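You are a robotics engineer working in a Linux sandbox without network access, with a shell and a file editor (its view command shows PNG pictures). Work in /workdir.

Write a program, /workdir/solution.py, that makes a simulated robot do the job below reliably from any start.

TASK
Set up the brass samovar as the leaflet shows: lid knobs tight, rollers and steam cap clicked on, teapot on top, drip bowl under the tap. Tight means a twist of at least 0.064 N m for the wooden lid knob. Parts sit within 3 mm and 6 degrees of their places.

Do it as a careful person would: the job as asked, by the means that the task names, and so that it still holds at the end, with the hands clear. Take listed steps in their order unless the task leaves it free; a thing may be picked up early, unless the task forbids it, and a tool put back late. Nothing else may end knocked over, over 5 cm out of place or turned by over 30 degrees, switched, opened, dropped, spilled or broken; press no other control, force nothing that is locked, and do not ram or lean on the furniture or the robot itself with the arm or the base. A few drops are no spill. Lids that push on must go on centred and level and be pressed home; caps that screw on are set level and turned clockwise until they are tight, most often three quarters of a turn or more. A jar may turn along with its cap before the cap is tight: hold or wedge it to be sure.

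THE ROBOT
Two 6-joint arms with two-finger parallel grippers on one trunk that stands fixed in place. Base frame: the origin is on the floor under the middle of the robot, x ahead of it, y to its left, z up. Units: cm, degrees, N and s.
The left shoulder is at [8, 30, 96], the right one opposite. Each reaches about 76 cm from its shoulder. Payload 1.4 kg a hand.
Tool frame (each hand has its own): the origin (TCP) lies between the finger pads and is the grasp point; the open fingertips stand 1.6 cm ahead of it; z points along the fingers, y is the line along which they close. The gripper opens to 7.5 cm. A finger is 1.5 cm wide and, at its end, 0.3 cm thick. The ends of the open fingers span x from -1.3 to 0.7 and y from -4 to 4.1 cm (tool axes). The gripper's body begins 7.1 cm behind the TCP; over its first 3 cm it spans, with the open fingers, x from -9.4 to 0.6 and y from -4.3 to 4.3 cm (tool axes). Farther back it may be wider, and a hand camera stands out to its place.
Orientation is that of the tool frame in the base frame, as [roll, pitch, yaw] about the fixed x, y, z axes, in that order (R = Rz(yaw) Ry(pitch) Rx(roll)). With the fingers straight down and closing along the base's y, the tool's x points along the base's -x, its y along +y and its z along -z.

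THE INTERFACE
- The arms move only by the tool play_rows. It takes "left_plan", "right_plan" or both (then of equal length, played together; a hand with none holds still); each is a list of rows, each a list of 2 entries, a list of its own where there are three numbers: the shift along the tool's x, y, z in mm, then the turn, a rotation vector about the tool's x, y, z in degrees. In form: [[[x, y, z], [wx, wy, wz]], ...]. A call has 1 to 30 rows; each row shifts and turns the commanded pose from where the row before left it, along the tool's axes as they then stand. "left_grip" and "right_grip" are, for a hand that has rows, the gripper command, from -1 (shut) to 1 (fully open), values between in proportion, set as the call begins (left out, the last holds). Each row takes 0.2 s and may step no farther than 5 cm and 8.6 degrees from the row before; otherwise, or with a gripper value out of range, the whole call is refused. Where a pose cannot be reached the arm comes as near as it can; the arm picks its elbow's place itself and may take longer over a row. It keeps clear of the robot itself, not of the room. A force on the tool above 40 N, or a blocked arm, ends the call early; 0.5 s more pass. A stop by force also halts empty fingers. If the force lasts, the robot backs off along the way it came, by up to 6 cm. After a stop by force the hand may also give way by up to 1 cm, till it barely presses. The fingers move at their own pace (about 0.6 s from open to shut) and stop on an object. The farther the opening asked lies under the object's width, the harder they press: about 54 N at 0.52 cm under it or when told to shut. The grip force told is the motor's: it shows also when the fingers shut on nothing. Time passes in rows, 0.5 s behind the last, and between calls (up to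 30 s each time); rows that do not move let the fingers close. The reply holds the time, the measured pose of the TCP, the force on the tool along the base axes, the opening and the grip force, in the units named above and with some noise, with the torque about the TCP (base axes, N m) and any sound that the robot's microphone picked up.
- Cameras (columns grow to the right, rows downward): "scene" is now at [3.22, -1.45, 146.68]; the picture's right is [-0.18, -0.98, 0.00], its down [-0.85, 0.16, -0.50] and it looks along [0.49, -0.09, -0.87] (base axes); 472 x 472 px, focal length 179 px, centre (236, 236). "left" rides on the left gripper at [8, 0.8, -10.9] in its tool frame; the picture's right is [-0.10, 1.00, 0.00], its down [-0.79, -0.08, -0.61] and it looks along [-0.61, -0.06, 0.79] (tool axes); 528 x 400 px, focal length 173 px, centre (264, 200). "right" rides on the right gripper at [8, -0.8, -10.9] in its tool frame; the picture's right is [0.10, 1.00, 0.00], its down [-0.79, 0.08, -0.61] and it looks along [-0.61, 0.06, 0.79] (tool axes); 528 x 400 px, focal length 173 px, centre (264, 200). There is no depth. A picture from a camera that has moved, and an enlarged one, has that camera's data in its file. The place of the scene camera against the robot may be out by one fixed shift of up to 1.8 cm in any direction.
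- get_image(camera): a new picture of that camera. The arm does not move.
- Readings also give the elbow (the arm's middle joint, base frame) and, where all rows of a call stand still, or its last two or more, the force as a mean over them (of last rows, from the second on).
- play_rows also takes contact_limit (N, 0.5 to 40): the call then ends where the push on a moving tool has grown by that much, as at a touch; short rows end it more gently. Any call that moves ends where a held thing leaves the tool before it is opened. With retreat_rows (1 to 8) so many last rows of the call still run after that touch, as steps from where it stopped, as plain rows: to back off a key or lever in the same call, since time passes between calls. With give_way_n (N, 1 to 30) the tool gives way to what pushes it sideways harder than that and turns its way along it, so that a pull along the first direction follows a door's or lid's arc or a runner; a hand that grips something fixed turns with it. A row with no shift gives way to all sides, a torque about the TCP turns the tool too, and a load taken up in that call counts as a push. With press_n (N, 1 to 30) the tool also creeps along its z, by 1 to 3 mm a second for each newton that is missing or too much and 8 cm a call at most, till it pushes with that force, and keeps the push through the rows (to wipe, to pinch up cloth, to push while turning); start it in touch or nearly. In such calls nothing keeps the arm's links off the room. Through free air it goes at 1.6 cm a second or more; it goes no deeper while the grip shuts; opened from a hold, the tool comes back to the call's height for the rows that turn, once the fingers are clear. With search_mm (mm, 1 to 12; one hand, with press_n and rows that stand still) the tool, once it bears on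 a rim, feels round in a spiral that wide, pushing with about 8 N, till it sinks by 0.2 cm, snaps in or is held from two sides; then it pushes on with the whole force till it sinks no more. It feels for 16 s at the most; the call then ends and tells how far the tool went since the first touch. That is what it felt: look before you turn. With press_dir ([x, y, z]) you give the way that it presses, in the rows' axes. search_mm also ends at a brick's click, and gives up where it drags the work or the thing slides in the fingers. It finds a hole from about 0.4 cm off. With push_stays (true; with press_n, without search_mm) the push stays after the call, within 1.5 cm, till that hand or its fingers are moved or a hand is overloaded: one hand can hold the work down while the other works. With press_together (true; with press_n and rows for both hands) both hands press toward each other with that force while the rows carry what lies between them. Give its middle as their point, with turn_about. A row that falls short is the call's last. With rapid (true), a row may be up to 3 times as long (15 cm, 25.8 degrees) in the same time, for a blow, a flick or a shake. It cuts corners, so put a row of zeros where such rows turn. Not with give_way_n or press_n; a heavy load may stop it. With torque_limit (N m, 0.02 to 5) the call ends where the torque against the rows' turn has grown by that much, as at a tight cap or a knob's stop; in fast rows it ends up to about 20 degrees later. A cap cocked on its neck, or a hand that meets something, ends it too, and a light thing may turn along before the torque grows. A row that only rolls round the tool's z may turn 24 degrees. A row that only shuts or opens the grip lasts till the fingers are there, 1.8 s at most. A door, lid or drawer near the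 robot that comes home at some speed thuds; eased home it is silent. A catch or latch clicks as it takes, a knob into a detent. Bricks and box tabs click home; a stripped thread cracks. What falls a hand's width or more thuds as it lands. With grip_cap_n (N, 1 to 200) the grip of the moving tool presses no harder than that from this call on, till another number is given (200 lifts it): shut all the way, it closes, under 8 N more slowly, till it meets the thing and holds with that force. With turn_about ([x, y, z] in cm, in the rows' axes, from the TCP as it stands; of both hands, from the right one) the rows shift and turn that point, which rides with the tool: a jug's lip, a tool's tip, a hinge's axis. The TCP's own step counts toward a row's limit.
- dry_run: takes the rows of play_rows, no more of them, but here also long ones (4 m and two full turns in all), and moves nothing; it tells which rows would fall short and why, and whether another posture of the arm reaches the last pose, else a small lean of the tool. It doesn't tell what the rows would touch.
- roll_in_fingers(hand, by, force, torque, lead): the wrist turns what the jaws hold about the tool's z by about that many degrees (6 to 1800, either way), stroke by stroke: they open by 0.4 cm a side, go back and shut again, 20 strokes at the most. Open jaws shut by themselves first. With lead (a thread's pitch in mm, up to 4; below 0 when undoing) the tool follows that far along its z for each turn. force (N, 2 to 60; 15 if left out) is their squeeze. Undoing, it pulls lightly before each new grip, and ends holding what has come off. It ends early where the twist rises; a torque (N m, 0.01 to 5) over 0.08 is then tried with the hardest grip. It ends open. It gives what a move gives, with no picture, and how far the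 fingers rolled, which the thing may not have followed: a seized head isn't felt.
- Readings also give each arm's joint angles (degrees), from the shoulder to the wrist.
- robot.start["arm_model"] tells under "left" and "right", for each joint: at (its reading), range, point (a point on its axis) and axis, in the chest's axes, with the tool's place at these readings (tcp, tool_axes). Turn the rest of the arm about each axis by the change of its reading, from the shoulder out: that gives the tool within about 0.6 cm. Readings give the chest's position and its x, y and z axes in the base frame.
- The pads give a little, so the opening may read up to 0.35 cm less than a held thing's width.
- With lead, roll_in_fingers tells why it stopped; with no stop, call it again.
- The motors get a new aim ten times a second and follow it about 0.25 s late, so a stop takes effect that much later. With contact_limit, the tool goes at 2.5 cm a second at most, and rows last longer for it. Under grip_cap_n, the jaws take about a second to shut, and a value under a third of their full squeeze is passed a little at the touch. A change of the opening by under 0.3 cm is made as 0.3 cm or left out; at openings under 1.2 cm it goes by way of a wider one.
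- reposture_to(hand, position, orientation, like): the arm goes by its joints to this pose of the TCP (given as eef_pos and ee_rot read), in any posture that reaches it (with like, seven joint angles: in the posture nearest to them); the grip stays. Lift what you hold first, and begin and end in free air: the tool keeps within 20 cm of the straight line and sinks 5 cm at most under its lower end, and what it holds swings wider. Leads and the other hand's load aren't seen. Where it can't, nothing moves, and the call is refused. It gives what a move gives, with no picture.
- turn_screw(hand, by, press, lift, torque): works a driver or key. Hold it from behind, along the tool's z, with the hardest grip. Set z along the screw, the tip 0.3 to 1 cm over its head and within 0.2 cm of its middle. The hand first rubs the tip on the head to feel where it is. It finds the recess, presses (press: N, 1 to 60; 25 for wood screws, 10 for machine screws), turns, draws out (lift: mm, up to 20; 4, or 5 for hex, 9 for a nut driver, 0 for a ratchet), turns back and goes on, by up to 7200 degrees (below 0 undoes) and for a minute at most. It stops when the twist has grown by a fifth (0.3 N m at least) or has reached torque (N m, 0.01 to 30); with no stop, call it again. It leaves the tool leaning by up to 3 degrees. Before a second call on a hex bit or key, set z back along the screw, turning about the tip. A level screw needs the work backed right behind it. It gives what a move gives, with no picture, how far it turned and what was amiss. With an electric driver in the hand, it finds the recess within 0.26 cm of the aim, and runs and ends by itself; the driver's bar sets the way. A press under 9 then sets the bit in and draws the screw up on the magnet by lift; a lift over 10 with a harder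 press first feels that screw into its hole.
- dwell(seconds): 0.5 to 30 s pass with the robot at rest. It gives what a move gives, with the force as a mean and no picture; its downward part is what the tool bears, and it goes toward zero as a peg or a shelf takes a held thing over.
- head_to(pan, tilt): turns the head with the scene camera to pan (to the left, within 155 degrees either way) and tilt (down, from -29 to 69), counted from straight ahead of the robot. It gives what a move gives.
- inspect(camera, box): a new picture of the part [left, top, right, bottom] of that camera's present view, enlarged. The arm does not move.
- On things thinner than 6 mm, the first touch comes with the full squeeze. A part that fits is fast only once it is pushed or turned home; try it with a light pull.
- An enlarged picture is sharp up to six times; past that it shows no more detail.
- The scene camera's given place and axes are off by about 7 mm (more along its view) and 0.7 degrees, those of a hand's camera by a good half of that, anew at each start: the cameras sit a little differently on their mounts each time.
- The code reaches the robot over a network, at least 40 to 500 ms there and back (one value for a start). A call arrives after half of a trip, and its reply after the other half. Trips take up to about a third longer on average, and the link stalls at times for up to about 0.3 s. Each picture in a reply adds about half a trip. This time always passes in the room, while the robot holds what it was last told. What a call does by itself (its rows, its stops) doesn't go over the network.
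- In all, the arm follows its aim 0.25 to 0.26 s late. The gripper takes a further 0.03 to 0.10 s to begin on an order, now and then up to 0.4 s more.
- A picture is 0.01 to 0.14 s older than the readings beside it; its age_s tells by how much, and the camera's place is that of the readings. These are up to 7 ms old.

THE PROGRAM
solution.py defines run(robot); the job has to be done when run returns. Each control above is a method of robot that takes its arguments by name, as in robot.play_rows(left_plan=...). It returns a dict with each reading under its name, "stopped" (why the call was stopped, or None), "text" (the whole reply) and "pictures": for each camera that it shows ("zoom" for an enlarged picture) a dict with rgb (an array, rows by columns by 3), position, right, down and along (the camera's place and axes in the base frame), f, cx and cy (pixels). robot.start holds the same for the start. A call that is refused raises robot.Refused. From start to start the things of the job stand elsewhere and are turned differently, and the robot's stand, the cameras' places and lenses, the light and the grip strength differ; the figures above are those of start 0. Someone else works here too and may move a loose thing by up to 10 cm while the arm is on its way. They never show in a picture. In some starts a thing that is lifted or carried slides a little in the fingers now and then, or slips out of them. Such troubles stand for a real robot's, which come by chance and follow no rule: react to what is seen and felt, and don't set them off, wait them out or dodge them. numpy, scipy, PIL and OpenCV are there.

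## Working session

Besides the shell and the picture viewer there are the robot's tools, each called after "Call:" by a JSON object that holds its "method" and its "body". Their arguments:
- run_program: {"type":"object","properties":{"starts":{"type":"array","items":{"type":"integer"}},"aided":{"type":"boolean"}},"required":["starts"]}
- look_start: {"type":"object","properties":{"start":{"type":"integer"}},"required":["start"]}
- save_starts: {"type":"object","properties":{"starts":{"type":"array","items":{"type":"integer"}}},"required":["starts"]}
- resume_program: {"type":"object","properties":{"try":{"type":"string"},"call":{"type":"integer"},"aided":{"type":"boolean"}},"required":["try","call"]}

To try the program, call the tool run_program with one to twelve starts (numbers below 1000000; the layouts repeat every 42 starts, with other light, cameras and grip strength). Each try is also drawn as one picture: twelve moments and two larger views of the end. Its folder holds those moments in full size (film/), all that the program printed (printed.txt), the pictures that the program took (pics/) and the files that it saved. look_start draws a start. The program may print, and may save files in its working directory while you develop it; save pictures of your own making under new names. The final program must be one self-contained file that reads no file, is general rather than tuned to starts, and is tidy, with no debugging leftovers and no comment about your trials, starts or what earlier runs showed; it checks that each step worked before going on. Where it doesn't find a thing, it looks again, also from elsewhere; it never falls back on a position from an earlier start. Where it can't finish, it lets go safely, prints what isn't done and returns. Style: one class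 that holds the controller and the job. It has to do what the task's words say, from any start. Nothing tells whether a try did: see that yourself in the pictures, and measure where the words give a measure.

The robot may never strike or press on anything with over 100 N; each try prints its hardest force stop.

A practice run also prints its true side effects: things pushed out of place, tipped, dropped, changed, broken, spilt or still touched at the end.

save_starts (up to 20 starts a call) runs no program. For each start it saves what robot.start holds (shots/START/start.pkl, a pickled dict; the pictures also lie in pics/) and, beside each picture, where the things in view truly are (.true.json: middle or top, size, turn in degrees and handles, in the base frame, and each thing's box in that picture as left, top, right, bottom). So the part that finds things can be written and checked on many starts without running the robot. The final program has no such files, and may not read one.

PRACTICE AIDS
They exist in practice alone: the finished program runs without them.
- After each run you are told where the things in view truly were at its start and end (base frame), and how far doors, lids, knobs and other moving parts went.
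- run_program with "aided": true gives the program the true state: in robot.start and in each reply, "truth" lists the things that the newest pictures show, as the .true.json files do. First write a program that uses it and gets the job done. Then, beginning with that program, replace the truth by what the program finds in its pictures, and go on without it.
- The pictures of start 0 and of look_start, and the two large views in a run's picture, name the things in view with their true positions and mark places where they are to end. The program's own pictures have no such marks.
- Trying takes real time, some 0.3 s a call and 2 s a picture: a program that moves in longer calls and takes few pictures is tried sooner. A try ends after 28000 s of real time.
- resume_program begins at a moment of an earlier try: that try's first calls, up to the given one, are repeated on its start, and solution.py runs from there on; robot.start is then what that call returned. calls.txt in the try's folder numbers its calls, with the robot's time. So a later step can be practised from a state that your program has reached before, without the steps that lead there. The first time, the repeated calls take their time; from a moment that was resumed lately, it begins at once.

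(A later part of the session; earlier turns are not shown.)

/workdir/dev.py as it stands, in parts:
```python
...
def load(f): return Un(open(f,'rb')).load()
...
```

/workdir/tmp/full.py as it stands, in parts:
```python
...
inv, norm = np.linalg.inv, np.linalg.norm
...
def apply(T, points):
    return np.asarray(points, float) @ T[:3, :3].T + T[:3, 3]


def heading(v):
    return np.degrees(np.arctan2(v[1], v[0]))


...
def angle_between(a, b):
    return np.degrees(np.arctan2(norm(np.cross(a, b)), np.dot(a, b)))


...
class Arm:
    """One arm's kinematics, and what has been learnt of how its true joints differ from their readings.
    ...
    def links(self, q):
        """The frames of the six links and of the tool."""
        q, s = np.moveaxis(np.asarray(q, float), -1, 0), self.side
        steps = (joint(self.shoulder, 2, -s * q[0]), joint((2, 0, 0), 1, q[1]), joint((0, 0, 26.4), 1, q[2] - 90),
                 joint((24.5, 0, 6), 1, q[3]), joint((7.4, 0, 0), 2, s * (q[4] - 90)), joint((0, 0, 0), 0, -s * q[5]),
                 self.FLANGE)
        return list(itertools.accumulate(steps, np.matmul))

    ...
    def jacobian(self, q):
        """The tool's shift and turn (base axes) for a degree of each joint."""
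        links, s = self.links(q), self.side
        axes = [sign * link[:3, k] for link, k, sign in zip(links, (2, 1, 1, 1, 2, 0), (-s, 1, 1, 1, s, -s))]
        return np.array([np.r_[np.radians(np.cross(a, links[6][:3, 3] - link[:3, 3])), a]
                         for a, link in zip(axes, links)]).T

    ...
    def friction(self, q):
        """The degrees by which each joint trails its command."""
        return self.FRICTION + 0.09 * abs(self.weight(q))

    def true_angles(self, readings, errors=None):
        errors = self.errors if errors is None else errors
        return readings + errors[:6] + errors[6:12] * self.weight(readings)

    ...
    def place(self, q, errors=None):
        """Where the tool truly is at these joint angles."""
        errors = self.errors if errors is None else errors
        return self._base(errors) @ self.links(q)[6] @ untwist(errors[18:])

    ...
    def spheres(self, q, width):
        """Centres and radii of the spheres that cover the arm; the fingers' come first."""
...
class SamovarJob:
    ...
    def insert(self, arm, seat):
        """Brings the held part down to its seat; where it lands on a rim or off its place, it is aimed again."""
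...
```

```bash
cd /workdir; cat > tmp/t.py <<'EOF'
import sys;sys.path.insert(0,'/workdir')
from dev import *
np.set_printoptions(precision=2,suppress=True,linewidth=200)
st,start=load('runs/051_start35/ck_0521.pk');a=st['arms'][0]
def tip(r): T=a.place(a.true_angles(np.array(r,float)));return apply(T,Z*1.0),T
p0,T0=tip([37.29,52.2,59.69,11.89,121.19,18.89])
for r in ([31.8,45.75,73.47,-0.41,95.3,3.9],[28.1,47.7,71.1,1.0,78.8,-3.1],[22.73,52.11,61.13,10.23,54.7,-17.38]):
    p,T=tip(r);print(p-p0,'tool axes',(p-p0)@T[:3,:3],'tilt',angle_between(T[:3,2],-Z),'az',heading(T[:3,2]))
print('friction',a.friction(np.array([31.8,45.75,73.47,-0.41,95.3,3.9])), 'J z',a.jacobian(np.array([31.8,45.75,73.47,-0.41,95.3,3.9]))[:3])
EOF
python3 tmp/t.py; cat > solution.py <<'EOF'
def run(robot):
    s=robot.start
    print(s['text'][:1500])
    robot.get_image(camera='scene')
EOF
```

```text
[-0.22 -0.04 -0.39] tool axes [ 0.43 -0.13 -0.01] tilt 64.95603749817593 az -23.522719491443794
[-0.01 -0.43 -1.2 ] tool axes [ 0.97 -0.33  0.76] tilt 63.97651147139771 az -38.02702586308653
[-0.11 -0.16 -0.49] tool axes [ 0.41 -0.18  0.28] tilt 65.05613040245873 az -59.47770204695501
friction [0.25 1.22 0.63 0.64 0.44 0.38] J z [[-0.57 -0.05 -0.33 -0.23  0.14 -0.03]
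 [-0.96  0.03  0.2   0.14  0.26 -0.07]
 [ 0.   -1.08 -0.75 -0.33  0.01  0.  ]]
```

Call:
{"method": "resume_program", "body": {"try": "053_start38", "call": 1150}}

```text
start 38: the program ran to its end; ended at 2104 s after 1 calls; force stops 0; side effects: none; picture: runs/054_start38/film.png
truly, at the start (base frame, cm): brass charcoal samovar middle [38.3, 2.2, 84.3], turned -96.0 degrees; brass ring lid middle [40.0, 23.3, 76.2], turned 20.0 degrees; brass tap key middle [28.9, 44.8, 77.0], turned 85.0 degrees; flue cap middle [46.4, -15.7, 76.2], turned -5.0 degrees; brass crown middle [36.3, -28.7, 78.0], turned 89.0 degrees; little blue teapot middle [38.0, -43.0, 77.5], turned -98.0 degrees; little teapot lid middle [27.3, -21.0, 76.0], turned 125.0 degrees; brass drip bowl middle [44.7, -28.7, 76.5], turned 167.0 degrees; wooden lid knob middle [39.0, 45.9, 75.2], turned -137.0 degrees; wooden handle roller middle [33.7, 34.7, 75.8], turned 90.0 degrees; wooden lid knob middle [52.3, 45.5, 75.2], turned -128.0 degrees; wooden handle roller middle [43.5, 34.7, 75.8], turned 90.0 degrees; small steam cap middle [39.2, -15.4, 75.7], turned -145.0 degrees; dark green enamel board middle [38.5, -25.5, 74.5], turned 180.0 degrees; striped cutting board middle [38.5, 29.5, 75.3], turned 0.0 degrees
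truly, at the end (base frame, cm): brass charcoal samovar middle [38.6, 2.0, 84.3], turned -97.0 degrees; brass ring lid middle [42.0, 1.6, 91.8], turned -95.0 degrees; brass tap key middle [32.2, 2.6, 84.6], turned 84.0 degrees; brass crown middle [42.0, 1.6, 94.7], turned 74.0 degrees; little blue teapot middle [42.0, 1.7, 100.5], turned -97.0 degrees; little teapot lid middle [42.1, 1.7, 104.5], turned -100.0 degrees; brass drip bowl middle [29.0, 2.9, 75.5], turned 42.0 degrees; wooden lid knob middle [42.4, 6.1, 92.9], turned 158.0 degrees; wooden handle roller middle [40.9, -7.7, 89.0], turned 83.0 degrees; wooden lid knob middle [41.6, -3.0, 92.9], turned -173.0 degrees; wooden handle roller middle [43.0, 10.9, 89.0], turned 83.0 degrees; small steam cap middle [37.4, 2.0, 92.5], turned -125.0 degrees; striped cutting board middle [38.5, 29.5, 75.3], turned 0.0 degrees
truly, parts that move: noodle machine crank turns from 0 (shut) to 360 (open) degrees: 0 at the start, 0 to 0 on the way, 0 at the end
time_s: 2104.1
left_eef_pos: [15.2, 21.44, 99.42]
left_ee_rot: [-166.5, 44.4, 165.4]
left_contact_force: [-0.1, -1.8, -0.8]
left_torque: [0.08, 0.01, 0.05]
left_grip_width: 2.91
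left_finger_force: 0.0
left_joint angles: [50.4, -69.2, 0.0, 139.4, 65.0, 102.1, 25.3]
left_elbow: [-8.37, 47.5, 105.39]
left hand out of reach, approached as far as the arm can: row 11 (row 11: the arm would meet the robot's body; short by 0.5 cm and 1.0 degrees)
right_eef_pos: [14.95, -54.19, 106.84]
right_ee_rot: [-178.8, 20.1, 112.4]
right_contact_force: [-0.2, -0.6, -0.9]
right_torque: [-0.05, -0.03, -0.03]
right_grip_width: 7.34
right_finger_force: 0.1
right_joint angles: [-69.0, -8.7, 0.0, 92.1, 76.5, 90.7, -1.3]
right_elbow: [5.3, -28.09, 122.11]
left joints allow a turn about the tool's z of: [0.0, -70.0]
chest position: [0.0, 0.01, 96.0]
chest axes: [[1.0, 0.0, 0.0], [0.0, 1.0, 0.0], [0.0, 0.0, 1.0]]
head pan, tilt: [0.1, 57.8]
```

```bash
cd /workdir; cp tmp/full.py solution.py; cat > tmp/t.py <<'EOF'
import sys;sys.path.insert(0,'/workdir')
from dev import *
import glob
np.set_printoptions(precision=1,suppress=True,linewidth=200)
A={h:Arm(h) for h in('left','right')}
def gaps(h,q,w):
    a=A[h];P,R=a.spheres(np.array(q,float)[None],w);P=P[0];nf=2*len(a.FINGER_SPHERES);n=nf+len(a.PALM_SPHERES)
    L=a.links(np.array(q,float))
    base=a.shoulder+np.outer(np.linspace(-6,2,9),Z);up=apply(L[1],np.outer(np.linspace(0,26,14),Z))
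    out=[]
    for pts in(base,up):
        d=norm(P[:n,None]-pts,axis=-1).min(1)-R[:n];out+=[d[:nf].min(),d[nf:].min()]
    return np.array(out)
print('stuck',gaps('left',[50.4,-69.2,139.4,65,102.1,25.3],2.91),len(A['left'].FINGER_SPHERES),len(A['left'].PALM_SPHERES))
a=A['left'];P,R=a.spheres(np.array([[50.4,-69.2,139.4,65,102.1,25.3]]),2.9);print(np.c_[P[0],R][-27:]);print([l[:3,3] for l in a.links(np.array([50.4,-69.2,139.4,65,102.1,25.3]))])
rows=[]
for f in glob.glob('runs/0[34]*/log.pk')+glob.glob('runs/05*/log.pk'):
    for l in pickle.load(open(f,'rb')):
        if l['r'][1]<-15 or l['r'][2]>115: rows.append((*gaps(l['h'],l['r'],l['w']),*l['r'],f[5:17]+l['h'][0]+str(l['n'])))
print(len(rows))
for k in range(4):
    print('by',k)
    for r in sorted(rows,key=lambda r:r[k])[:4]:print(np.array(r[:4]),np.array(r[4:10]),r[10])
print('lean');
for r in sorted(rows,key=lambda r:r[5])[:6]:print(np.array(r[:4]),np.array(r[4:10]),r[10])
EOF
python3 tmp/t.py; grep -n "^CHEST\|^PALM\|^FOREARM\|^WRIST" -A2 src/c_parts.py
```

```text
stuck [8.9 3.3 8.6 3.6] 45 20
[[ 17.5  25.7 110.    2.3]
 [ 13.4  20.7 109.2   2.3]
 [ 14.6  23.4 108.7   2.3]
 [ 15.8  26.1 108.2   2.3]
 [ 11.7  21.2 107.5   2.3]
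 [ 12.9  23.9 107.    2.3]
 [ 14.1  26.6 106.5   2.3]
 [  9.9  21.6 105.7   2.3]
 [ 11.1  24.3 105.2   2.3]
 [ 12.3  27.  104.7   2.3]
 [ 11.6  25.  110.2   3.8]
 [  9.8  26.2 112.2   3.8]
 [  8.   27.4 114.3   3.8]
 [  6.2  28.6 116.4   3.8]
 [ 15.1  23.9 112.3   2.4]
 [  5.7  27.2 107.4   1.8]
 [  3.7  27.6 104.8   1.8]
 [  2.4  28.4 101.4   1.9]
 [ -0.5  37.8 100.6   6. ]
 [ -4.6  42.9 103.1   6. ]
 [ -8.5  47.5 105.4   5.5]
 [ -5.1  43.4 108.9   5.5]
 [ -1.8  39.4 112.3   5.5]
 [  1.5  35.4 115.8   5.5]
 [  4.9  31.4 119.3   5.5]
 [ 11.1  23.8 118.5   5.2]
 [  8.3  27.3 114.1   4.5]]
[array([ 6., 30., 96.]), array([ 7.3, 28.5, 96. ]), array([ -8.5,  47.5, 105.4]), array([  4.9,  31.3, 119.3]), array([  8.3,  27.3, 114.1]), array([  8.3,  27.3, 114.1]), array([15.2, 21.4, 99.4])]
1872
by 0
[8.6 4.5 9.  4.9] [ 91.6 -56.5 136.1  76.8 128.3  53.1] 041_start3/ll1163
[8.8 4.5 9.  4.9] [ 91.5 -56.5 136.1  76.8 128.3  53. ] 041_start3/ll1160
[10.9  6.   9.6  5.2] [ 57.4 -68.9 148.9  49.6 110.   41.4] 041_start3/ll1216
[11.1  7.2  9.7  6.7] [ 76.6 -53.2 143.1  55.1 110.4  45.4] 049_start63/l1544
by 1
[11.5  3.9 10.8  4.4] [ 40.3 -62.8 139.1  57.3  80.7  16.7] 049_start63/l1445
[11.6  3.9 10.9  4.4] [ 40.2 -62.8 139.1  57.3  80.7  16.7] 049_start63/l1442
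[8.8 4.5 9.  4.9] [ 91.5 -56.5 136.1  76.8 128.3  53. ] 041_start3/ll1160
[8.6 4.5 9.  4.9] [ 91.6 -56.5 136.1  76.8 128.3  53.1] 041_start3/ll1163
by 2
[8.6 4.5 9.  4.9] [ 91.6 -56.5 136.1  76.8 128.3  53.1] 041_start3/ll1163
[8.8 4.5 9.  4.9] [ 91.5 -56.5 136.1  76.8 128.3  53. ] 041_start3/ll1160
[10.9  6.   9.6  5.2] [ 57.4 -68.9 148.9  49.6 110.   41.4] 041_start3/ll1216
[11.1  7.2  9.7  6.7] [ 76.6 -53.2 143.1  55.1 110.4  45.4] 049_start63/l1544
by 3
[15.1  5.9 13.6  4.2] [-10.6  -9.1 136.2  55.3  85.1  -0.6] 049_start63/l630
[11.5  3.9 10.8  4.4] [ 40.3 -62.8 139.1  57.3  80.7  16.7] 049_start63/l1445
[11.6  3.9 10.9  4.4] [ 40.2 -62.8 139.1  57.3  80.7  16.7] 049_start63/l1442
[14.4  5.4 12.5  4.4] [-26.4 -20.4 140.   51.7  86.1  16.5] 049_start105l589
lean
[11.1  6.   9.8  5.2] [ 57.5 -68.9 148.9  49.6 110.1  41.4] 041_start3/ll1213
[10.9  6.   9.6  5.2] [ 57.4 -68.9 148.9  49.6 110.   41.4] 041_start3/ll1216
[11.6  3.9 10.9  4.4] [ 40.2 -62.8 139.1  57.3  80.7  16.7] 049_start63/l1442
[11.5  3.9 10.8  4.4] [ 40.3 -62.8 139.1  57.3  80.7  16.7] 049_start63/l1445
[18.2  9.3 16.3  9.2] [ 65.  -58.8 162.7  11.9 115.3  31.4] 041_start3/lr204
[8.8 4.5 9.  4.9] [ 91.5 -56.5 136.1  76.8 128.3  53. ] 041_start3/ll1160
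85:CHEST_BOX = (-8, -42, 83.3), (16, 42, 89.3)
86:CHEST = Shape(1.5).box(*zip(*CHEST_BOX))
87-FINGERS = finger_shape(-1), finger_shape(1)
88:PALM = Shape(3).box((-10, 1), (-6.2, 6.2), (-9.3, -5), False).box((-7.4, -1.4), (-3, 3), (-21, -9), False)
89:FOREARM = Shape(5).block([(x, y, z + k) for x, z in ((-3, 0), (27, 6)) for y in (-4, 4) for k in (-4, 4)], False)
90:WRIST = Shape(5).box((0, 11), (-3.5, 3.5), (-3.5, 10), False)
91-
92-
```

```bash
cd /workdir; python3 - <<'EOF'
from PIL import Image
import glob
f=sorted(glob.glob('runs/054_start38/pics/*scene.png'))[-1];print(f)
i=Image.open(f).convert('RGB').crop((0,220,260,440)).resize((1040,880),Image.LANCZOS);i.save('tmp/a.png')
EOF
```

```text
runs/054_start38/pics/1217_scene.png
```

View /workdir/tmp/a.png

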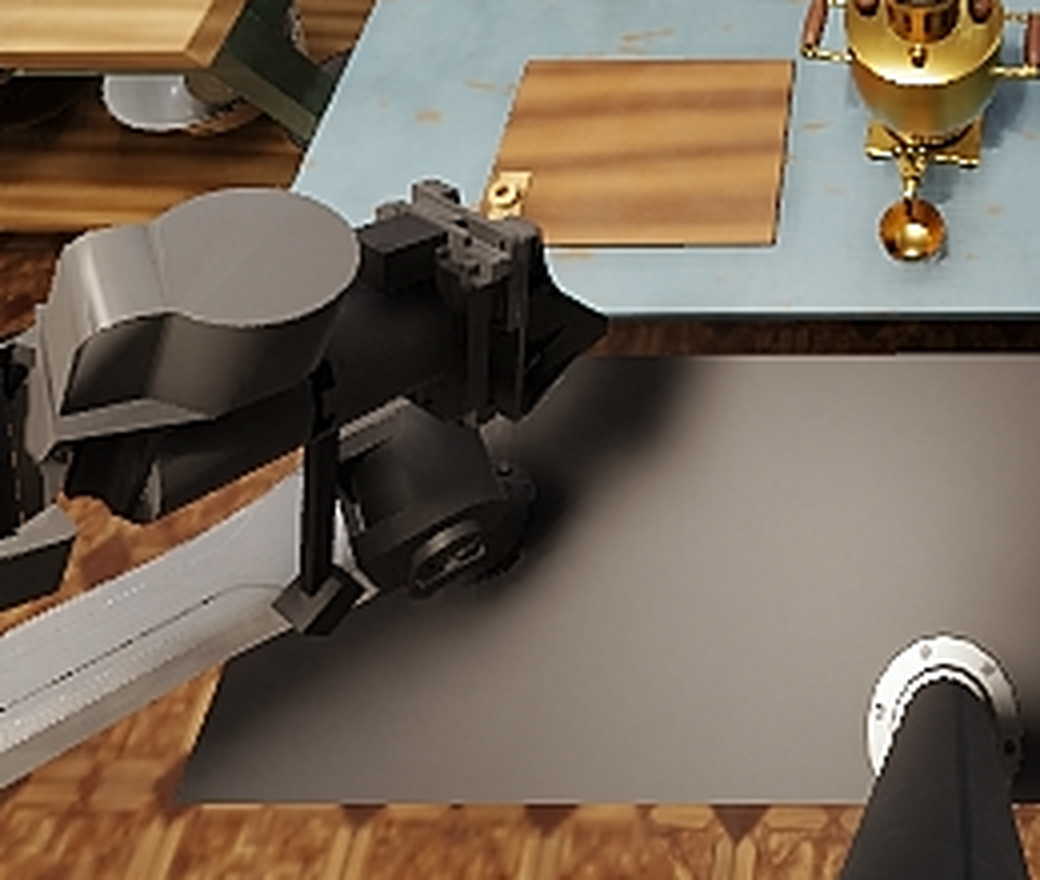

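```bash
cd /workdir; cat src/h_move.py; cat src/i_plan.py
```

```text
    # ------------------------------------------------------------ moving

    def take(self, reply):
        """Takes in the readings of a reply."""
        self.reply = reply
        self.heard += str(reply.get('heard', ''))
        for arm in self.arms:
            # The joints' readings are rounded; those of the tool refine them.
            q = np.delete(reply[f'{arm.name}_joint angles'], 2)
            T, weights = arm.links(q)[6], np.array([2, 2, 2, 0.8, 0.8, 0.8])
            R = Rotation.from_euler('xyz', reply[f'{arm.name}_ee_rot'], degrees=True).as_matrix()
            error = weights * np.r_[reply[f'{arm.name}_eef_pos'] - T[:3, 3], rotvec(R @ T[:3, :3].T)]
            J = arm.jacobian(q) * weights[:, None]
            arm.moved_to(q + np.linalg.solve(J.T @ J + np.eye(6), J.T @ error))
            arm.opened_to(reply[f'{arm.name}_grip_width'])

    def resync(self, arm):
        """Commands the arm to stay where it is, so that its command is known again."""
        arm.push, arm.bias = np.zeros(3), np.zeros(6)
        arm.command = np.clip(arm.readings, arm.LOW + 0.5, arm.HIGH - 0.5)
        T = arm.links(arm.command)[6]
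        self.take(self.robot.reposture_to(
            hand=arm.name, position=T[:3, 3].tolist(), like=np.insert(arm.command, 2, 0).tolist(),
            orientation=Rotation.from_matrix(T[:3, :3]).as_euler('xyz', degrees=True).tolist()))

    def play(self, arm, commands, opening=None, **options):
        """Sends the joint commands as rows of the tool."""
        commands, rows = np.clip(commands, arm.LOW + 0.5, arm.HIGH - 0.5), []
        for a, b in zip([arm.command, *commands], commands):
            step = twist(inv(arm.links(a)[6]) @ arm.links(b)[6])
            tools = arm.links(np.linspace(a, b, 2 + int(max(norm(step[:3]) / 4.5, norm(step[3:]) / 7.8))))[6]
            rows += [[(10 * T[:3, 3]).tolist(), rotvec(T).tolist()] for T in inv(tools[:-1]) @ tools[1:]]
        if opening is not None:
            options[f'{arm.name}_grip'] = opening / 3.75 - 1
        for k in range(0, len(rows), 30):
            self.take(self.robot.play_rows(**{f'{arm.name}_plan': rows[k:k + 30]}, **options))
            stop, short = self.reply['stopped'], 'out of reach' in self.reply['text']
            fell = 'thud' in str(self.reply.get('heard'))
            if stop and arm.held and 'left the tool' in stop:
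                self.lose(arm)
            if stop or short or fell:
                break
        arm.command = commands[-1]
        lags = abs(arm.command - arm.readings).max() > (2.5 if short else 6 + norm(arm.push))
        if stop or short or fell or lags:
            self.resync(arm)
        if stop or fell or lags:
            raise Failed(stop or ('something has fallen' if fell else f'the {arm.name} arm did not get there'))

    def drive(self, arm, path, opening=None, push=0 * Z, lead=1.0, **options):
        """Runs along a path of readings, one to a row, leading each joint that moves by its friction.

        The command also bears a push (a vector in N), which grows or fades over the first rows.
        """
        ways = np.sign(np.diff(path, axis=0).round(4))
        pushes = arm.push + np.outer(np.minimum(np.arange(len(path)) / min(3, len(ways)), 1), push - arm.push)
        commands = [q + arm.bias + arm.torques(q, force) / arm.STIFFNESS + way * lead * arm.friction(q)
                    for q, force, way in zip(path, pushes, np.vstack([ways[:1], ways]))]
        arm.push = push
        self.play(arm, commands + commands[-1:], opening, **options)
        return ways[-1]

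    def follow(self, arm, corners, pace=3.0, opening=None, push=0 * Z, lead=1.0, free=True):
        """Moves through the corners, easing in and out. In free air, what the joints lag goes into their bias."""
        if np.isnan(corners).any():
            raise Failed(f'out of the {arm.name} arm\'s reach')
        path = [arm.readings]
        for corner in corners:
            a = path[-1]
            b = a + (arm.as_readings(corner) - a) * (abs(corner - arm.true_angles(a)) > 0.03)
            step = twist(inv(arm.links(a)[6]) @ arm.links(b)[6])
            size = max(norm(step[:3]) / pace, max(norm(step[3:]), abs(b - a).max()) / (2.2 * pace))
            share = np.linspace(0, 1, 4 + int(1.4 * size))[1:, None]
            path += list(a + (b - a) * share ** 2 * (3 - 2 * share))
        way = self.drive(arm, np.array(path), opening, push, lead)
        if free and not push.any():
            lag = abs(way) * np.clip(b - arm.readings - way * (1 - lead) * arm.friction(b), -3, 3)
            scatter = np.clip(lag, -0.6, 0.6)
            arm.bias = np.clip(arm.bias + lag - scatter + 0.2 * scatter * (abs(arm.readings - path[0]) > 0.7), -2.5, 2.5)

    def sweep_arc(self, arm, tools, push=0 * Z):
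        """Takes the tool through closely spaced poses, one to a row."""
        corners = arm.reach(np.array(tools))
        if np.isnan(corners).any():
            raise Failed(f'out of the {arm.name} arm\'s reach')
        self.drive(arm, np.array([arm.as_readings(q) for q in corners]), push=push)

    def bear(self, arm, push=0 * Z):
        """Stays in place and pushes with this force."""
        self.follow(arm, [arm.q], 1.5, push=push, free=False)

    def back_off(self, arm, *shifts):
        """Moves the hand away by the shifts, or by as much of them as is in reach."""
        for share, bend, pull in itertools.product((1, 0.7, 0.4), (38, 0), (0, 0.5, 1)):
            inward = pull * unit((arm.shoulder - arm.hand.T[:3, 3]) * [1, 1, 0])
            corners = np.array([arm.reach(shifted(arm.hand.T, share * shift + inward)) for shift in shifts])
            if arm.room(corners).min() > 1 and corners[:, 2].min() > bend:
                return self.follow(arm, corners, 1.5)
        raise Failed(f'the {arm.name} hand cannot back off')

    def under_tap(self, arm):
        offset = apply(arm.hand.T, Z) - self.goal(SEATS[-1])[:3, 3]
        return norm(offset[:2]) < 7 and offset[2] < 5.5

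    def withdraw(self, arm, shift=LIFT * Z):
        """Backs the hand off by the shift; from under the tap it leaves sideways, by the way with the most room."""
        if not self.under_tap(arm):
            return self.back_off(arm, shift)
        tree, rise = self.obstacles(), max(TABLE_HEIGHT + 4.4 - apply(arm.hand.T, Z)[2], 0) * Z

        def room(shifts):
            path = arm.reach(shifted(arm.hand.T, shifts))
            gaps = self.path_clearance(arm, path, tree) if arm.room(path).min() > 1 else -9
            return np.min(gaps) + np.mean(gaps)

        self.back_off(arm, rise, max(self.ways(SEATS[-1]) * [1, 1, 0] + rise, key=room)[0])

    def travel(self, arm, tool, opening=None, pace=3.0):
        """Takes the tool to a pose by a clear way."""
        goal = arm.reach(tool)
        if arm.room(goal) < 0.5:
            raise Failed(f'out of the {arm.name} arm\'s reach')
        if self.apart(arm, goal[None]).min() < 1:
            self.park(self.other(arm))
        self.follow(arm, self.route(arm, goal), pace, opening)

    def park(self, arm):
        """Takes the arm to its side, out of the way and out of the head's view."""
        if abs(arm.q - arm.PARKED).max() > 5:
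            self.follow(arm, self.route(arm, arm.PARKED), 4)
            self.resync(arm)

    def grip(self, arm, opening, force=200):
        """Moves the fingers, with the arm at ease lest their jolt set a joint slipping."""
        self.drive(arm, np.tile(arm.readings, (2 if opening else 6, 1)), opening, grip_cap_n=force)

    def correction(self, arm, tool, tip, leeway):
        """The joints' turns after which the shoulder alone lowers the tip (tool axes) to its place.

        They are the wrist's, helped by the elbow only where the wrist can't, and keep the tip near its
        height. leeway tells how many degrees the tool may be off about the base's axes.
        """
        turns, weights, reluctance = np.zeros(6), 1 / np.r_[0.02, 0.02, 0.02, leeway], np.diag([1e3, 0, 4, 0, 0, 0])
        for _ in range(3):
            T, J = arm.place(arm.q + turns), arm.jacobian(arm.q + turns)
            J[:3] += np.radians(np.cross(J[3:].T, T[:3, :3] @ tip)).T
            error = np.r_[apply(tool, tip) - apply(T, tip), rotvec(tool @ inv(T))]
            turns += np.linalg.lstsq(np.vstack([J * weights[:, None], reluctance]),
                                     np.r_[error * weights, -reluctance @ turns], rcond=None)[0]
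        rise = J[2, 2:] @ turns[2:]
        return np.r_[0, (np.clip(rise, -0.25, 0.8) - rise) / J[2, 1], turns[2:]]

    def settle(self, arm, tool, tip=Z, within=0.25):
        """Brings the tip (tool axes) near to its place by all joints."""
        for _ in range(3):
            if norm(apply(tool, tip) - apply(arm.hand.T, tip)) > within or norm(rotvec(tool @ inv(arm.hand.T))) > 1.3:
                self.follow(arm, [arm.reach(tool)], 1, lead=0.9)

    def aim(self, arm, tool, tip, leeway=(1.2, 1.2, 1.2), slack=1.0):
        """Trims the wrist so that the shoulder alone will lower the tip to its place; tells if it had to.

        All joints stick and slip. The fewer of them move, the straighter the last millimetres are.
        Each joint is led a little harder until it has slipped.
        """
        leads, last = np.full(6, 0.8), np.zeros(6)
        for k in range(7):
            error = self.correction(arm, tool, tip, leeway)
            error *= abs(error) > arm.SLIP * (0.55 + 0.06 * k) * slack
            if not error.any():
                return k > 0
            leads = np.where(error * last > 0, leads + 0.3, np.where(error * last < 0, 0.6, leads))
            last, before = error, arm.readings
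            self.follow(arm, [arm.q + error], 1, lead=leads, free=False)
            crept = (arm.readings - before) * (error == 0)
            arm.bias = np.clip(arm.bias - crept * (abs(crept) > 0.2), -2.5, 2.5)
        return True

    def lower(self, arm, tool, tip):
        """Lowers the tip to the height of its place by the shoulder alone, or till it bears lightly on something."""
        for lead in (1, 1.35, 1.7):
            drop = (apply(tool, tip) - apply(arm.hand.T, tip))[2]
            if drop < -0.12:
                self.follow(arm, [arm.q + np.eye(6)[1] * drop / arm.jacobian(arm.q)[2, 1]], 0.5, lead=lead, free=False)

    # ------------------------------------------------------------ planning

    def obstacles(self, *but):
        """A search tree over the surfaces of all that stands on the table."""
        things = [self.samovar, self.leaflet] + [part for part in self.parts if part not in but
                                                 and not any(part.carried_by(arm.hand) for arm in self.arms)]
        stand = apply(self.boards[0].T, CUTTING_BOARD.surface[CUTTING_BOARD.surface[:, 2] > 1])
        return cKDTree(np.vstack([apply(thing.world, thing.shape.surface) for thing in things] + [stand]))

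    def gaps(self, points, radii, tree):
        """How far spheres are from the things, the furniture and the robot's trunk (2 cm at most).

        Fingertips may brush the table and the boards. The robot itself keeps them well off its chest.
        """
        length, half = TABLE_SIZE[0], TABLE_SIZE[1] / 2
        local = apply(inv(self.table.T), points)
        local[..., 1] = abs(local[..., 1])
        gaps = [box_distance(local, (0, 0, -60), (length, half, 0)),
                box_distance(local, (0, half + 6, -60), (length, 200, 28)),
                box_distance(points - self.chest.T[:3, 3], *CHEST_BOX) - np.where(radii < 1.1, 2.5, 1.3),
                box_distance(points, (-12, -8, 0), (6, 8, 160))]
        gaps += [box_distance(apply(inv(board.T), points), (*-BOARD_HALF, -9), (*BOARD_HALF, 1)) for board in self.boards]
        gaps = np.min(gaps, 0) + 0.1
        for chosen in (radii < 1.1, radii >= 1.1):
            if chosen.any():
                found = tree.query(points[:, chosen], distance_upper_bound=radii[chosen].max() + 2)[0]
                gaps[:, chosen] = np.minimum(gaps[:, chosen], found)
        return np.minimum(gaps - radii, 2)

    def clearance(self, arm, q, width, tree):
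        """The least gap at each posture: of the fingers, and of the rest of the arm."""
        gaps, count = self.gaps(*arm.spheres(q, width), tree), 2 * len(arm.FINGER_SPHERES)
        return gaps[:, :count].min(1), gaps[:, count:].min(1)

    def apart(self, arm, q, posture=None):
        """How far the arm keeps from the other, as that stands or at the posture, beyond what the robot asks for."""
        other, thinned = self.other(arm), np.r_[0:2 * len(arm.FINGER_SPHERES):4, 2 * len(arm.FINGER_SPHERES) - 1, -29:0]
        points, radii = arm.spheres(q, arm.width)
        centres, sizes = other.spheres((other.q if posture is None else posture)[None], other.width)
        gaps = norm(points[:, thinned, None] - centres[0, thinned], axis=-1) - sizes[thinned] - radii[thinned, None]
        return gaps.min((1, 2)) - 2

    def path_clearance(self, arm, path, tree):
        """The least gap at each posture, of the arm and what it holds."""
        gaps = *self.clearance(arm, path, arm.width, tree), self.apart(arm, path)
        if arm.held:
            surface, T = arm.held.shape.surface, arm.place(path) @ arm.held.T
            points = surface[::len(surface) // 100 + 1] @ T[:, :3, :3].swapaxes(1, 2) + T[:, None, :3, 3]
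            gaps += (self.gaps(points, np.zeros(points.shape[1]), tree).min(1),)
        return np.min(gaps, 0)

    def route(self, arm, goal):
        """The corners of a clear way to the goal's joint angles; ways grow at random from both ends till two meet."""
        tree, ends = self.obstacles(), np.array([arm.q, goal])
        near, margin, ways = self.path_clearance(arm, ends, tree), 1.7, ([ends[:1]], [ends[1:]])

        def clear(a, b):
            path = np.linspace(a, b, int(abs(b - a).max() / 1.5) + 3)
            needed = np.minimum((near - 0.3 + abs(path[:, None] - ends).max(-1) / 12).min(1), margin)
            return all((self.path_clearance(arm, path[k::4], tree) >= needed[k::4]).all()
                       for k in (2, 0, 1, 3) if k < len(path))

        if clear(*ends):
            return [goal]
        for k in range(1500):
            own, others, margin = ways[k % 2], ways[1 - k % 2], np.interp(k, (150, 700), (1.7, 1.0))
            way = own[RANDOM.integers(len(own))] if k % 3 else own[0]
            toward = way[-1] + (others[0][0] - way[-1]) * max(RANDOM.uniform(-0.3, 0.6), 0)
            shift = (RANDOM.normal(size=3) / 2.5 + Z * RANDOM.random()) * min(6 + k / 10, 16)
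            q = arm.reach(shifted(arm.place(toward), shift))
            q = q + RANDOM.normal(size=6) * np.r_[0, 0, 0, 1, 1, 2] * min(k / 10, 12)
            if arm.room(q) > 3 and clear(way[-1], q):
                own.append(np.vstack([way, q]))
                rest = min(others, key=lambda other: abs(other[-1] - q).max())
                if clear(q, rest[-1]):
                    corners = list(np.vstack([own[-1], rest[::-1]])[::-1 if k % 2 else 1])
                    for i in range(len(corners) - 2, 0, -1):
                        if clear(corners[i - 1], corners[i + 1]):
                            del corners[i]
                    return corners[1:]
        raise Failed(f'no clear way for the {arm.name} arm')

    def reach_costs(self, arm, tools, widths, offsets, tree, leeway=0.0):
        """The cost of bringing the tool to each of the poses by way of the offsets; infinite where it can't."""
        q = np.array([arm.reach(shifted(tools, offset)) for offset in [np.zeros(3), *offsets]])
        room = arm.room(q).min(0)
        stretch = np.maximum(56 - np.nan_to_num(q[..., 2]).min(0), 0) / 14
        costs = np.where(room > 6 - 15 * leeway, 3 * np.maximum(1 - room / 20, 0) ** 2 + stretch ** 2, np.inf)
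        for k, posture in enumerate(q):
            left = np.isfinite(costs)
            if left.any():
                fingers, rest = self.clearance(arm, posture[left], widths[left], tree)
                tight = np.maximum(1 - fingers / 0.5, 0) ** 2 + 2 * np.maximum(1 - rest / 1.2, 0) ** 2 + 0.5 - rest / 4
                costs[left] += np.where((fingers > -0.03 - leeway) & (rest > -leeway), tight * (0.2 if k else 1), np.inf)
        low = np.maximum(TABLE_HEIGHT + 8 - (tools @ np.r_[8, 0, -10.9, 1])[:, 2], 0)
        lean = np.interp(tools[:, 2, 2], (-1, -0.55, 0.2), (0, 0.22, 4.3))
        return costs + lean + tools[:, 2, 1] ** 2 + low / 4 + np.maximum(low - 4.5, 0)

    def pressing(self, arm, q):
        """The way to press a part home at this posture, and how hard the arm can press that way.

        The push leans to the samovar's foot, lest that tip, and along the fingers where the wrist needs it.
        """
        tool = arm.place(q)
        down = unit((self.samovar.T[:3, 3] - apply(tool, Z)) * [0.5, 0.5, 1])
        ways = [unit(down + k * tool[:3, 2] * [1, 1, 0]) for k in (0, 0.12, 0.24)]
        way = max(ways, key=lambda way: min(arm.strength(q, way), CLICK_FORCE))
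        return way, arm.strength(q, way)

    def weakness(self, arm, tools, costs):
        """The further cost of poses at which the arm may be too weak to make a part click."""
        strengths = [self.pressing(arm, q)[1] if cost < 12 else 0 for q, cost in zip(arm.reach(tools), costs)]
        return np.maximum(CLICK_FORCE - np.array(strengths), 0) / 2

    def hold_costs(self, kind, T, offsets, wanted=True, clicks=False):
        """For each arm and hold of a part at T: the cost, and the tool's pose, of the best of its twins."""
        tools = T @ kind.twins @ kind.tools[:, None]
        surface = apply(T, kind.shape.surface)
        tree = cKDTree(np.vstack([self.scene.data[norm(self.scene.data - T[:3, 3], axis=1) < 35], surface]))
        widths = np.repeat([grip.opening for grip in kind.grips], len(kind.twins)).reshape(tools.shape[:2])
        costs = np.full((2,) + widths.shape, np.inf)
        for arm, cost, chosen in zip(self.arms, costs, np.broadcast_to(wanted, costs.shape[:2])):
            chosen = chosen[:, None] & (tools[..., 2, 2] < 0.15)
            cost[chosen] = self.reach_costs(arm, tools[chosen], widths[chosen], offsets, tree)
            if clicks:
                cost[chosen] += self.weakness(arm, tools[chosen], cost[chosen])
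        return costs.min(2), tools[np.arange(len(tools)), costs.argmin(2)]

    def free_spots(self, part):
        """Places on free and level ground where the part may be put down."""
        x, y = self.samovar.T[:2, 3]
        spots = np.stack(np.meshgrid(np.arange(26, 54.), y + np.arange(-24, 32.), 0), -1).reshape(-1, 3)
        spots[:, 2], reach = self.floor(spots), part.shape.reach
        foot = 0.75 * reach + 1
        free = self.scene.query(spots + Z)[0] - reach
        good = ((self.floor(spots, foot) == self.floor(spots, -foot)) & (free > 1.2)
                & (apply(inv(self.table.T), spots)[:, 0] > reach + 3))
        chosen = []
        for spot in spots[good][np.argsort((0.04 * norm(spots[:, :2] - [38, 0], axis=1) - np.minimum(free, 5))[good])]:
            if all(norm(spot - other) > 9 for other in chosen):
                chosen.append(spot)
        return chosen[:4]

    def stops(self, part):
        """Poses in which the part may be put down for a new grip."""
        kind, most = part.kind, max(angle_between(part.T[:3, 2], Z) + 15, part.kind.stops[0])
        return [shifted(kind.resting(tilt, yaw), spot) for spot in self.free_spots(part)
                for tilt in kind.stops if tilt <= most for yaw in kind.yaws(tilt, 30)]

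    def plan(self, part, seat=None):
        """The next leg of a part's best way to its seat, or anywhere.

        Returns the cost, the arm, the hold, the tool's pose at the start, and the stop or None.
        """
        kind, lift, self.scene = part.kind, [LIFT * Z], self.obstacles(part)
        start, tools = self.hold_costs(kind, part.T, lift)
        start += np.array([grip.cost for grip in kind.grips]) + part.setbacks
        end = np.min([self.hold_costs(kind, T, way, clicks=seat.fixing == 'click')[0] + cost
                      for T, way, cost in self.goals(seat)], 0) if seat else 0
        totals, stops = [start + end], [None]
        if seat and totals[0].min() > 3.5 and np.isfinite(start.min()):
            stops += self.stops(part)
            middle = np.array([self.hold_costs(kind, T, lift)[0] for T in stops[1:]]).reshape(-1, *start.shape)
            onward = (middle + end).min((1, 2), initial=np.inf) + 3
            second = (middle + onward[:, None, None]).min(0, initial=np.inf)
            onward = np.minimum(onward, (middle + second).min((1, 2), initial=np.inf) + 3)
            totals += list(start + middle + onward[:, None, None])
        stop, side, hold = np.unravel_index(np.argmin(totals), np.shape(totals))
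        return np.min(totals), self.arms[side], hold, tools[side, hold], stops[stop]

    def held_costs(self, arm, poses, offsets):
        """The cost of bringing what the arm holds to each of the poses."""
        widths = np.full(len(poses), arm.grasp.opening)
        return self.reach_costs(arm, poses @ inv(arm.held.T), widths, offsets, self.obstacles(), 0.3)

    def best_twin(self, arm, goals):
        """Of the poses that look like those of the goals, the one to which the held part is best brought, and the way."""
        twins = arm.held.kind.twins
        costs = np.array([self.held_costs(arm, T @ twins, way) + cost for T, way, cost in goals])
        if not np.isfinite(costs.min()):
            arm.chances = 0
            raise Failed(f'the {arm.held.kind.name} lies badly in the fingers')
        goal, twin = np.unravel_index(costs.argmin(), costs.shape)
        return goals[goal][0] @ twins[twin], goals[goal][1]

    def easy_stop(self, arm):
        """Where the held part is best put down: on free ground, and as nearly at rest as the hand can get it."""
        part, self.scene = arm.held, self.obstacles()
        tools = spins(np.arange(0, 360, 20))[:, None] @ joint((0, 0, 0), 1, np.arange(90, 230, 4))
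        poses = (tools @ part.T).reshape(-1, 4, 4)
        tilts = np.degrees(np.arccos(poses[:, 2, 2].clip(-1, 1)))
        lean = np.min([abs(tilts - tilt) + 20 * k for k, tilt in enumerate(part.kind.stops)], 0)
        poses[:, :2, 3] = -poses[:, :2, :3] @ part.shape.middle
        poses[:, 2, 3] = -(poses[:, 2, :3] @ part.shape.surface.T).min(1)
        for rise in (0, 1):
            stops = np.vstack([shifted(poses, spot + rise * Z) for spot in self.free_spots(part)])
            costs = self.held_costs(arm, stops, [LIFT * Z]) + np.resize(lean, len(stops)) / 2
            if np.isfinite(costs.min()):
                return stops[costs.argmin()]
        raise Failed(f'there is no place to put the {part.kind.name} down')

    def raking(self, part):
        """The best arm, pose of the tool and shift for shut fingers to push a part into the open."""
        n, points, tree = 8000, apply(part.T, part.shape.surface[::10]) + 0.3 * Z, self.obstacles(part)
        ways = spins(np.arange(0, 360, 9))[:, :3, 0]
        swept = [points + k * ways[:, None] for k in range(1, 6)]
        rubbing = sum((self.gaps(each, np.zeros(len(points)), tree) < 0.2).mean(1) for each in swept)
        ends = swept[-1]
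        room = np.minimum(cKDTree(tree.data[:, :2]).query(ends[..., :2])[0], apply(inv(self.table.T), ends)[..., 0])
        worth = np.minimum(room.min(1), 6) - 20 * rubbing + ways[:, 0] * np.clip(28 - part.middle[0], -5, 5)
        ways, worth = np.resize(ways, (n, 3)), np.resize(worth, n)
        tips = part.middle - RANDOM.uniform(1, part.shape.reach + 1.2, (n, 1)) * ways
        tips[:, 2] = self.floor(tips) + 0.45
        leans = spins(RANDOM.uniform(0, 360, n)) @ joint((0, 0, 0), 1, RANDOM.uniform(105, 180, n))
        tools = shifted(leans @ spins(RANDOM.uniform(0, 360, n)) @ pose(-1.6 * Z), tips)
        pushes, backs = (part.middle + 3 * ways - tips) * [1, 1, 0], -LIFT * tools[:, :3, 2]
        shut, passed = np.zeros(n), [-pushes / 3, -pushes / 1.5, backs]
        costs = np.array([self.reach_costs(arm, tools, shut, [backs / 2, backs], self.obstacles())
                          + self.reach_costs(arm, shifted(tools, pushes), shut, passed, tree)
                          for arm in self.arms]) - worth
        if self.aloft(part) or not np.isfinite(costs.min()):
            raise Failed(f'no finger reaches the {part.kind.name}')
        side, best = np.unravel_index(costs.argmin(), costs.shape)
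        return self.arms[side], tools[best], pushes[best]

    def stroke(self, knob):
        """The best arm to turn a knob, and the tool's poses along its clockwise stroke, seen from the knob's seat."""
        tree, place, best = self.obstacles(knob), pose(self.goal(knob.seat)[:3, 3]), (np.inf, None, None)
        outward = unit((knob.middle - knob.parent.middle) * [1, 1, 0])
        for arm, pitch in itertools.product(self.arms, range(30, 75, 5)):
            tools = spins(np.arange(360, 0, -5)) @ TURNING.tool(pitch, 1)
            costs = self.reach_costs(arm, place @ tools, np.full(72, TURNING.opening), [], tree)
            lean, bend = np.nan_to_num(arm.reach(place @ tools)[:, 1:3]).T
            costs += np.maximum(70 - bend, 0) / 30
            for start, length in itertools.product(range(72), (7, 10, 13, 16)):
                steps = np.arange(start, start + length) % 72
                cost = costs[steps].max() + np.ptp(lean[steps]) / 15 + abs(tools[steps, :3, 1] @ outward).min()
                best = min(best, (cost + pitch / 120 + 30 / length, arm, tools[steps]), key=first)
        if not best[1]:
            raise Failed(f'there is no room to turn the {knob.seat.name}')
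        return best[1:]

    def carrier(self, seat):
        return next((part for part in self.parts if part.kind is seat.carrier), self.samovar)

    def ways(self, seat):
        return seat.ways @ self.samovar.T[:3, :3].T

    def goal(self, seat):
        """Where a part belongs. The play of those that are stacked is not let add up."""
        T = self.carrier(seat).world @ seat.T
        if not seat.T[:2, 3].any():
            T[:2, 3] = (T[:2, 3] + self.samovar.T[:2, 3]) / 2
        return pose(T[:3, 3], self.samovar.T[:3, :3]) if seat.kind.period else T

    def goals(self, seat):
        """The poses in which a part may be let go on its seat, each with a way there and a cost."""
        return [(self.goal(seat) @ upright((0, 0, 0), yaw), way, 1.5 * bool(yaw) + abs(yaw) / 40)
                for yaw in (0, *seat.askew) for way in self.ways(seat)]
```

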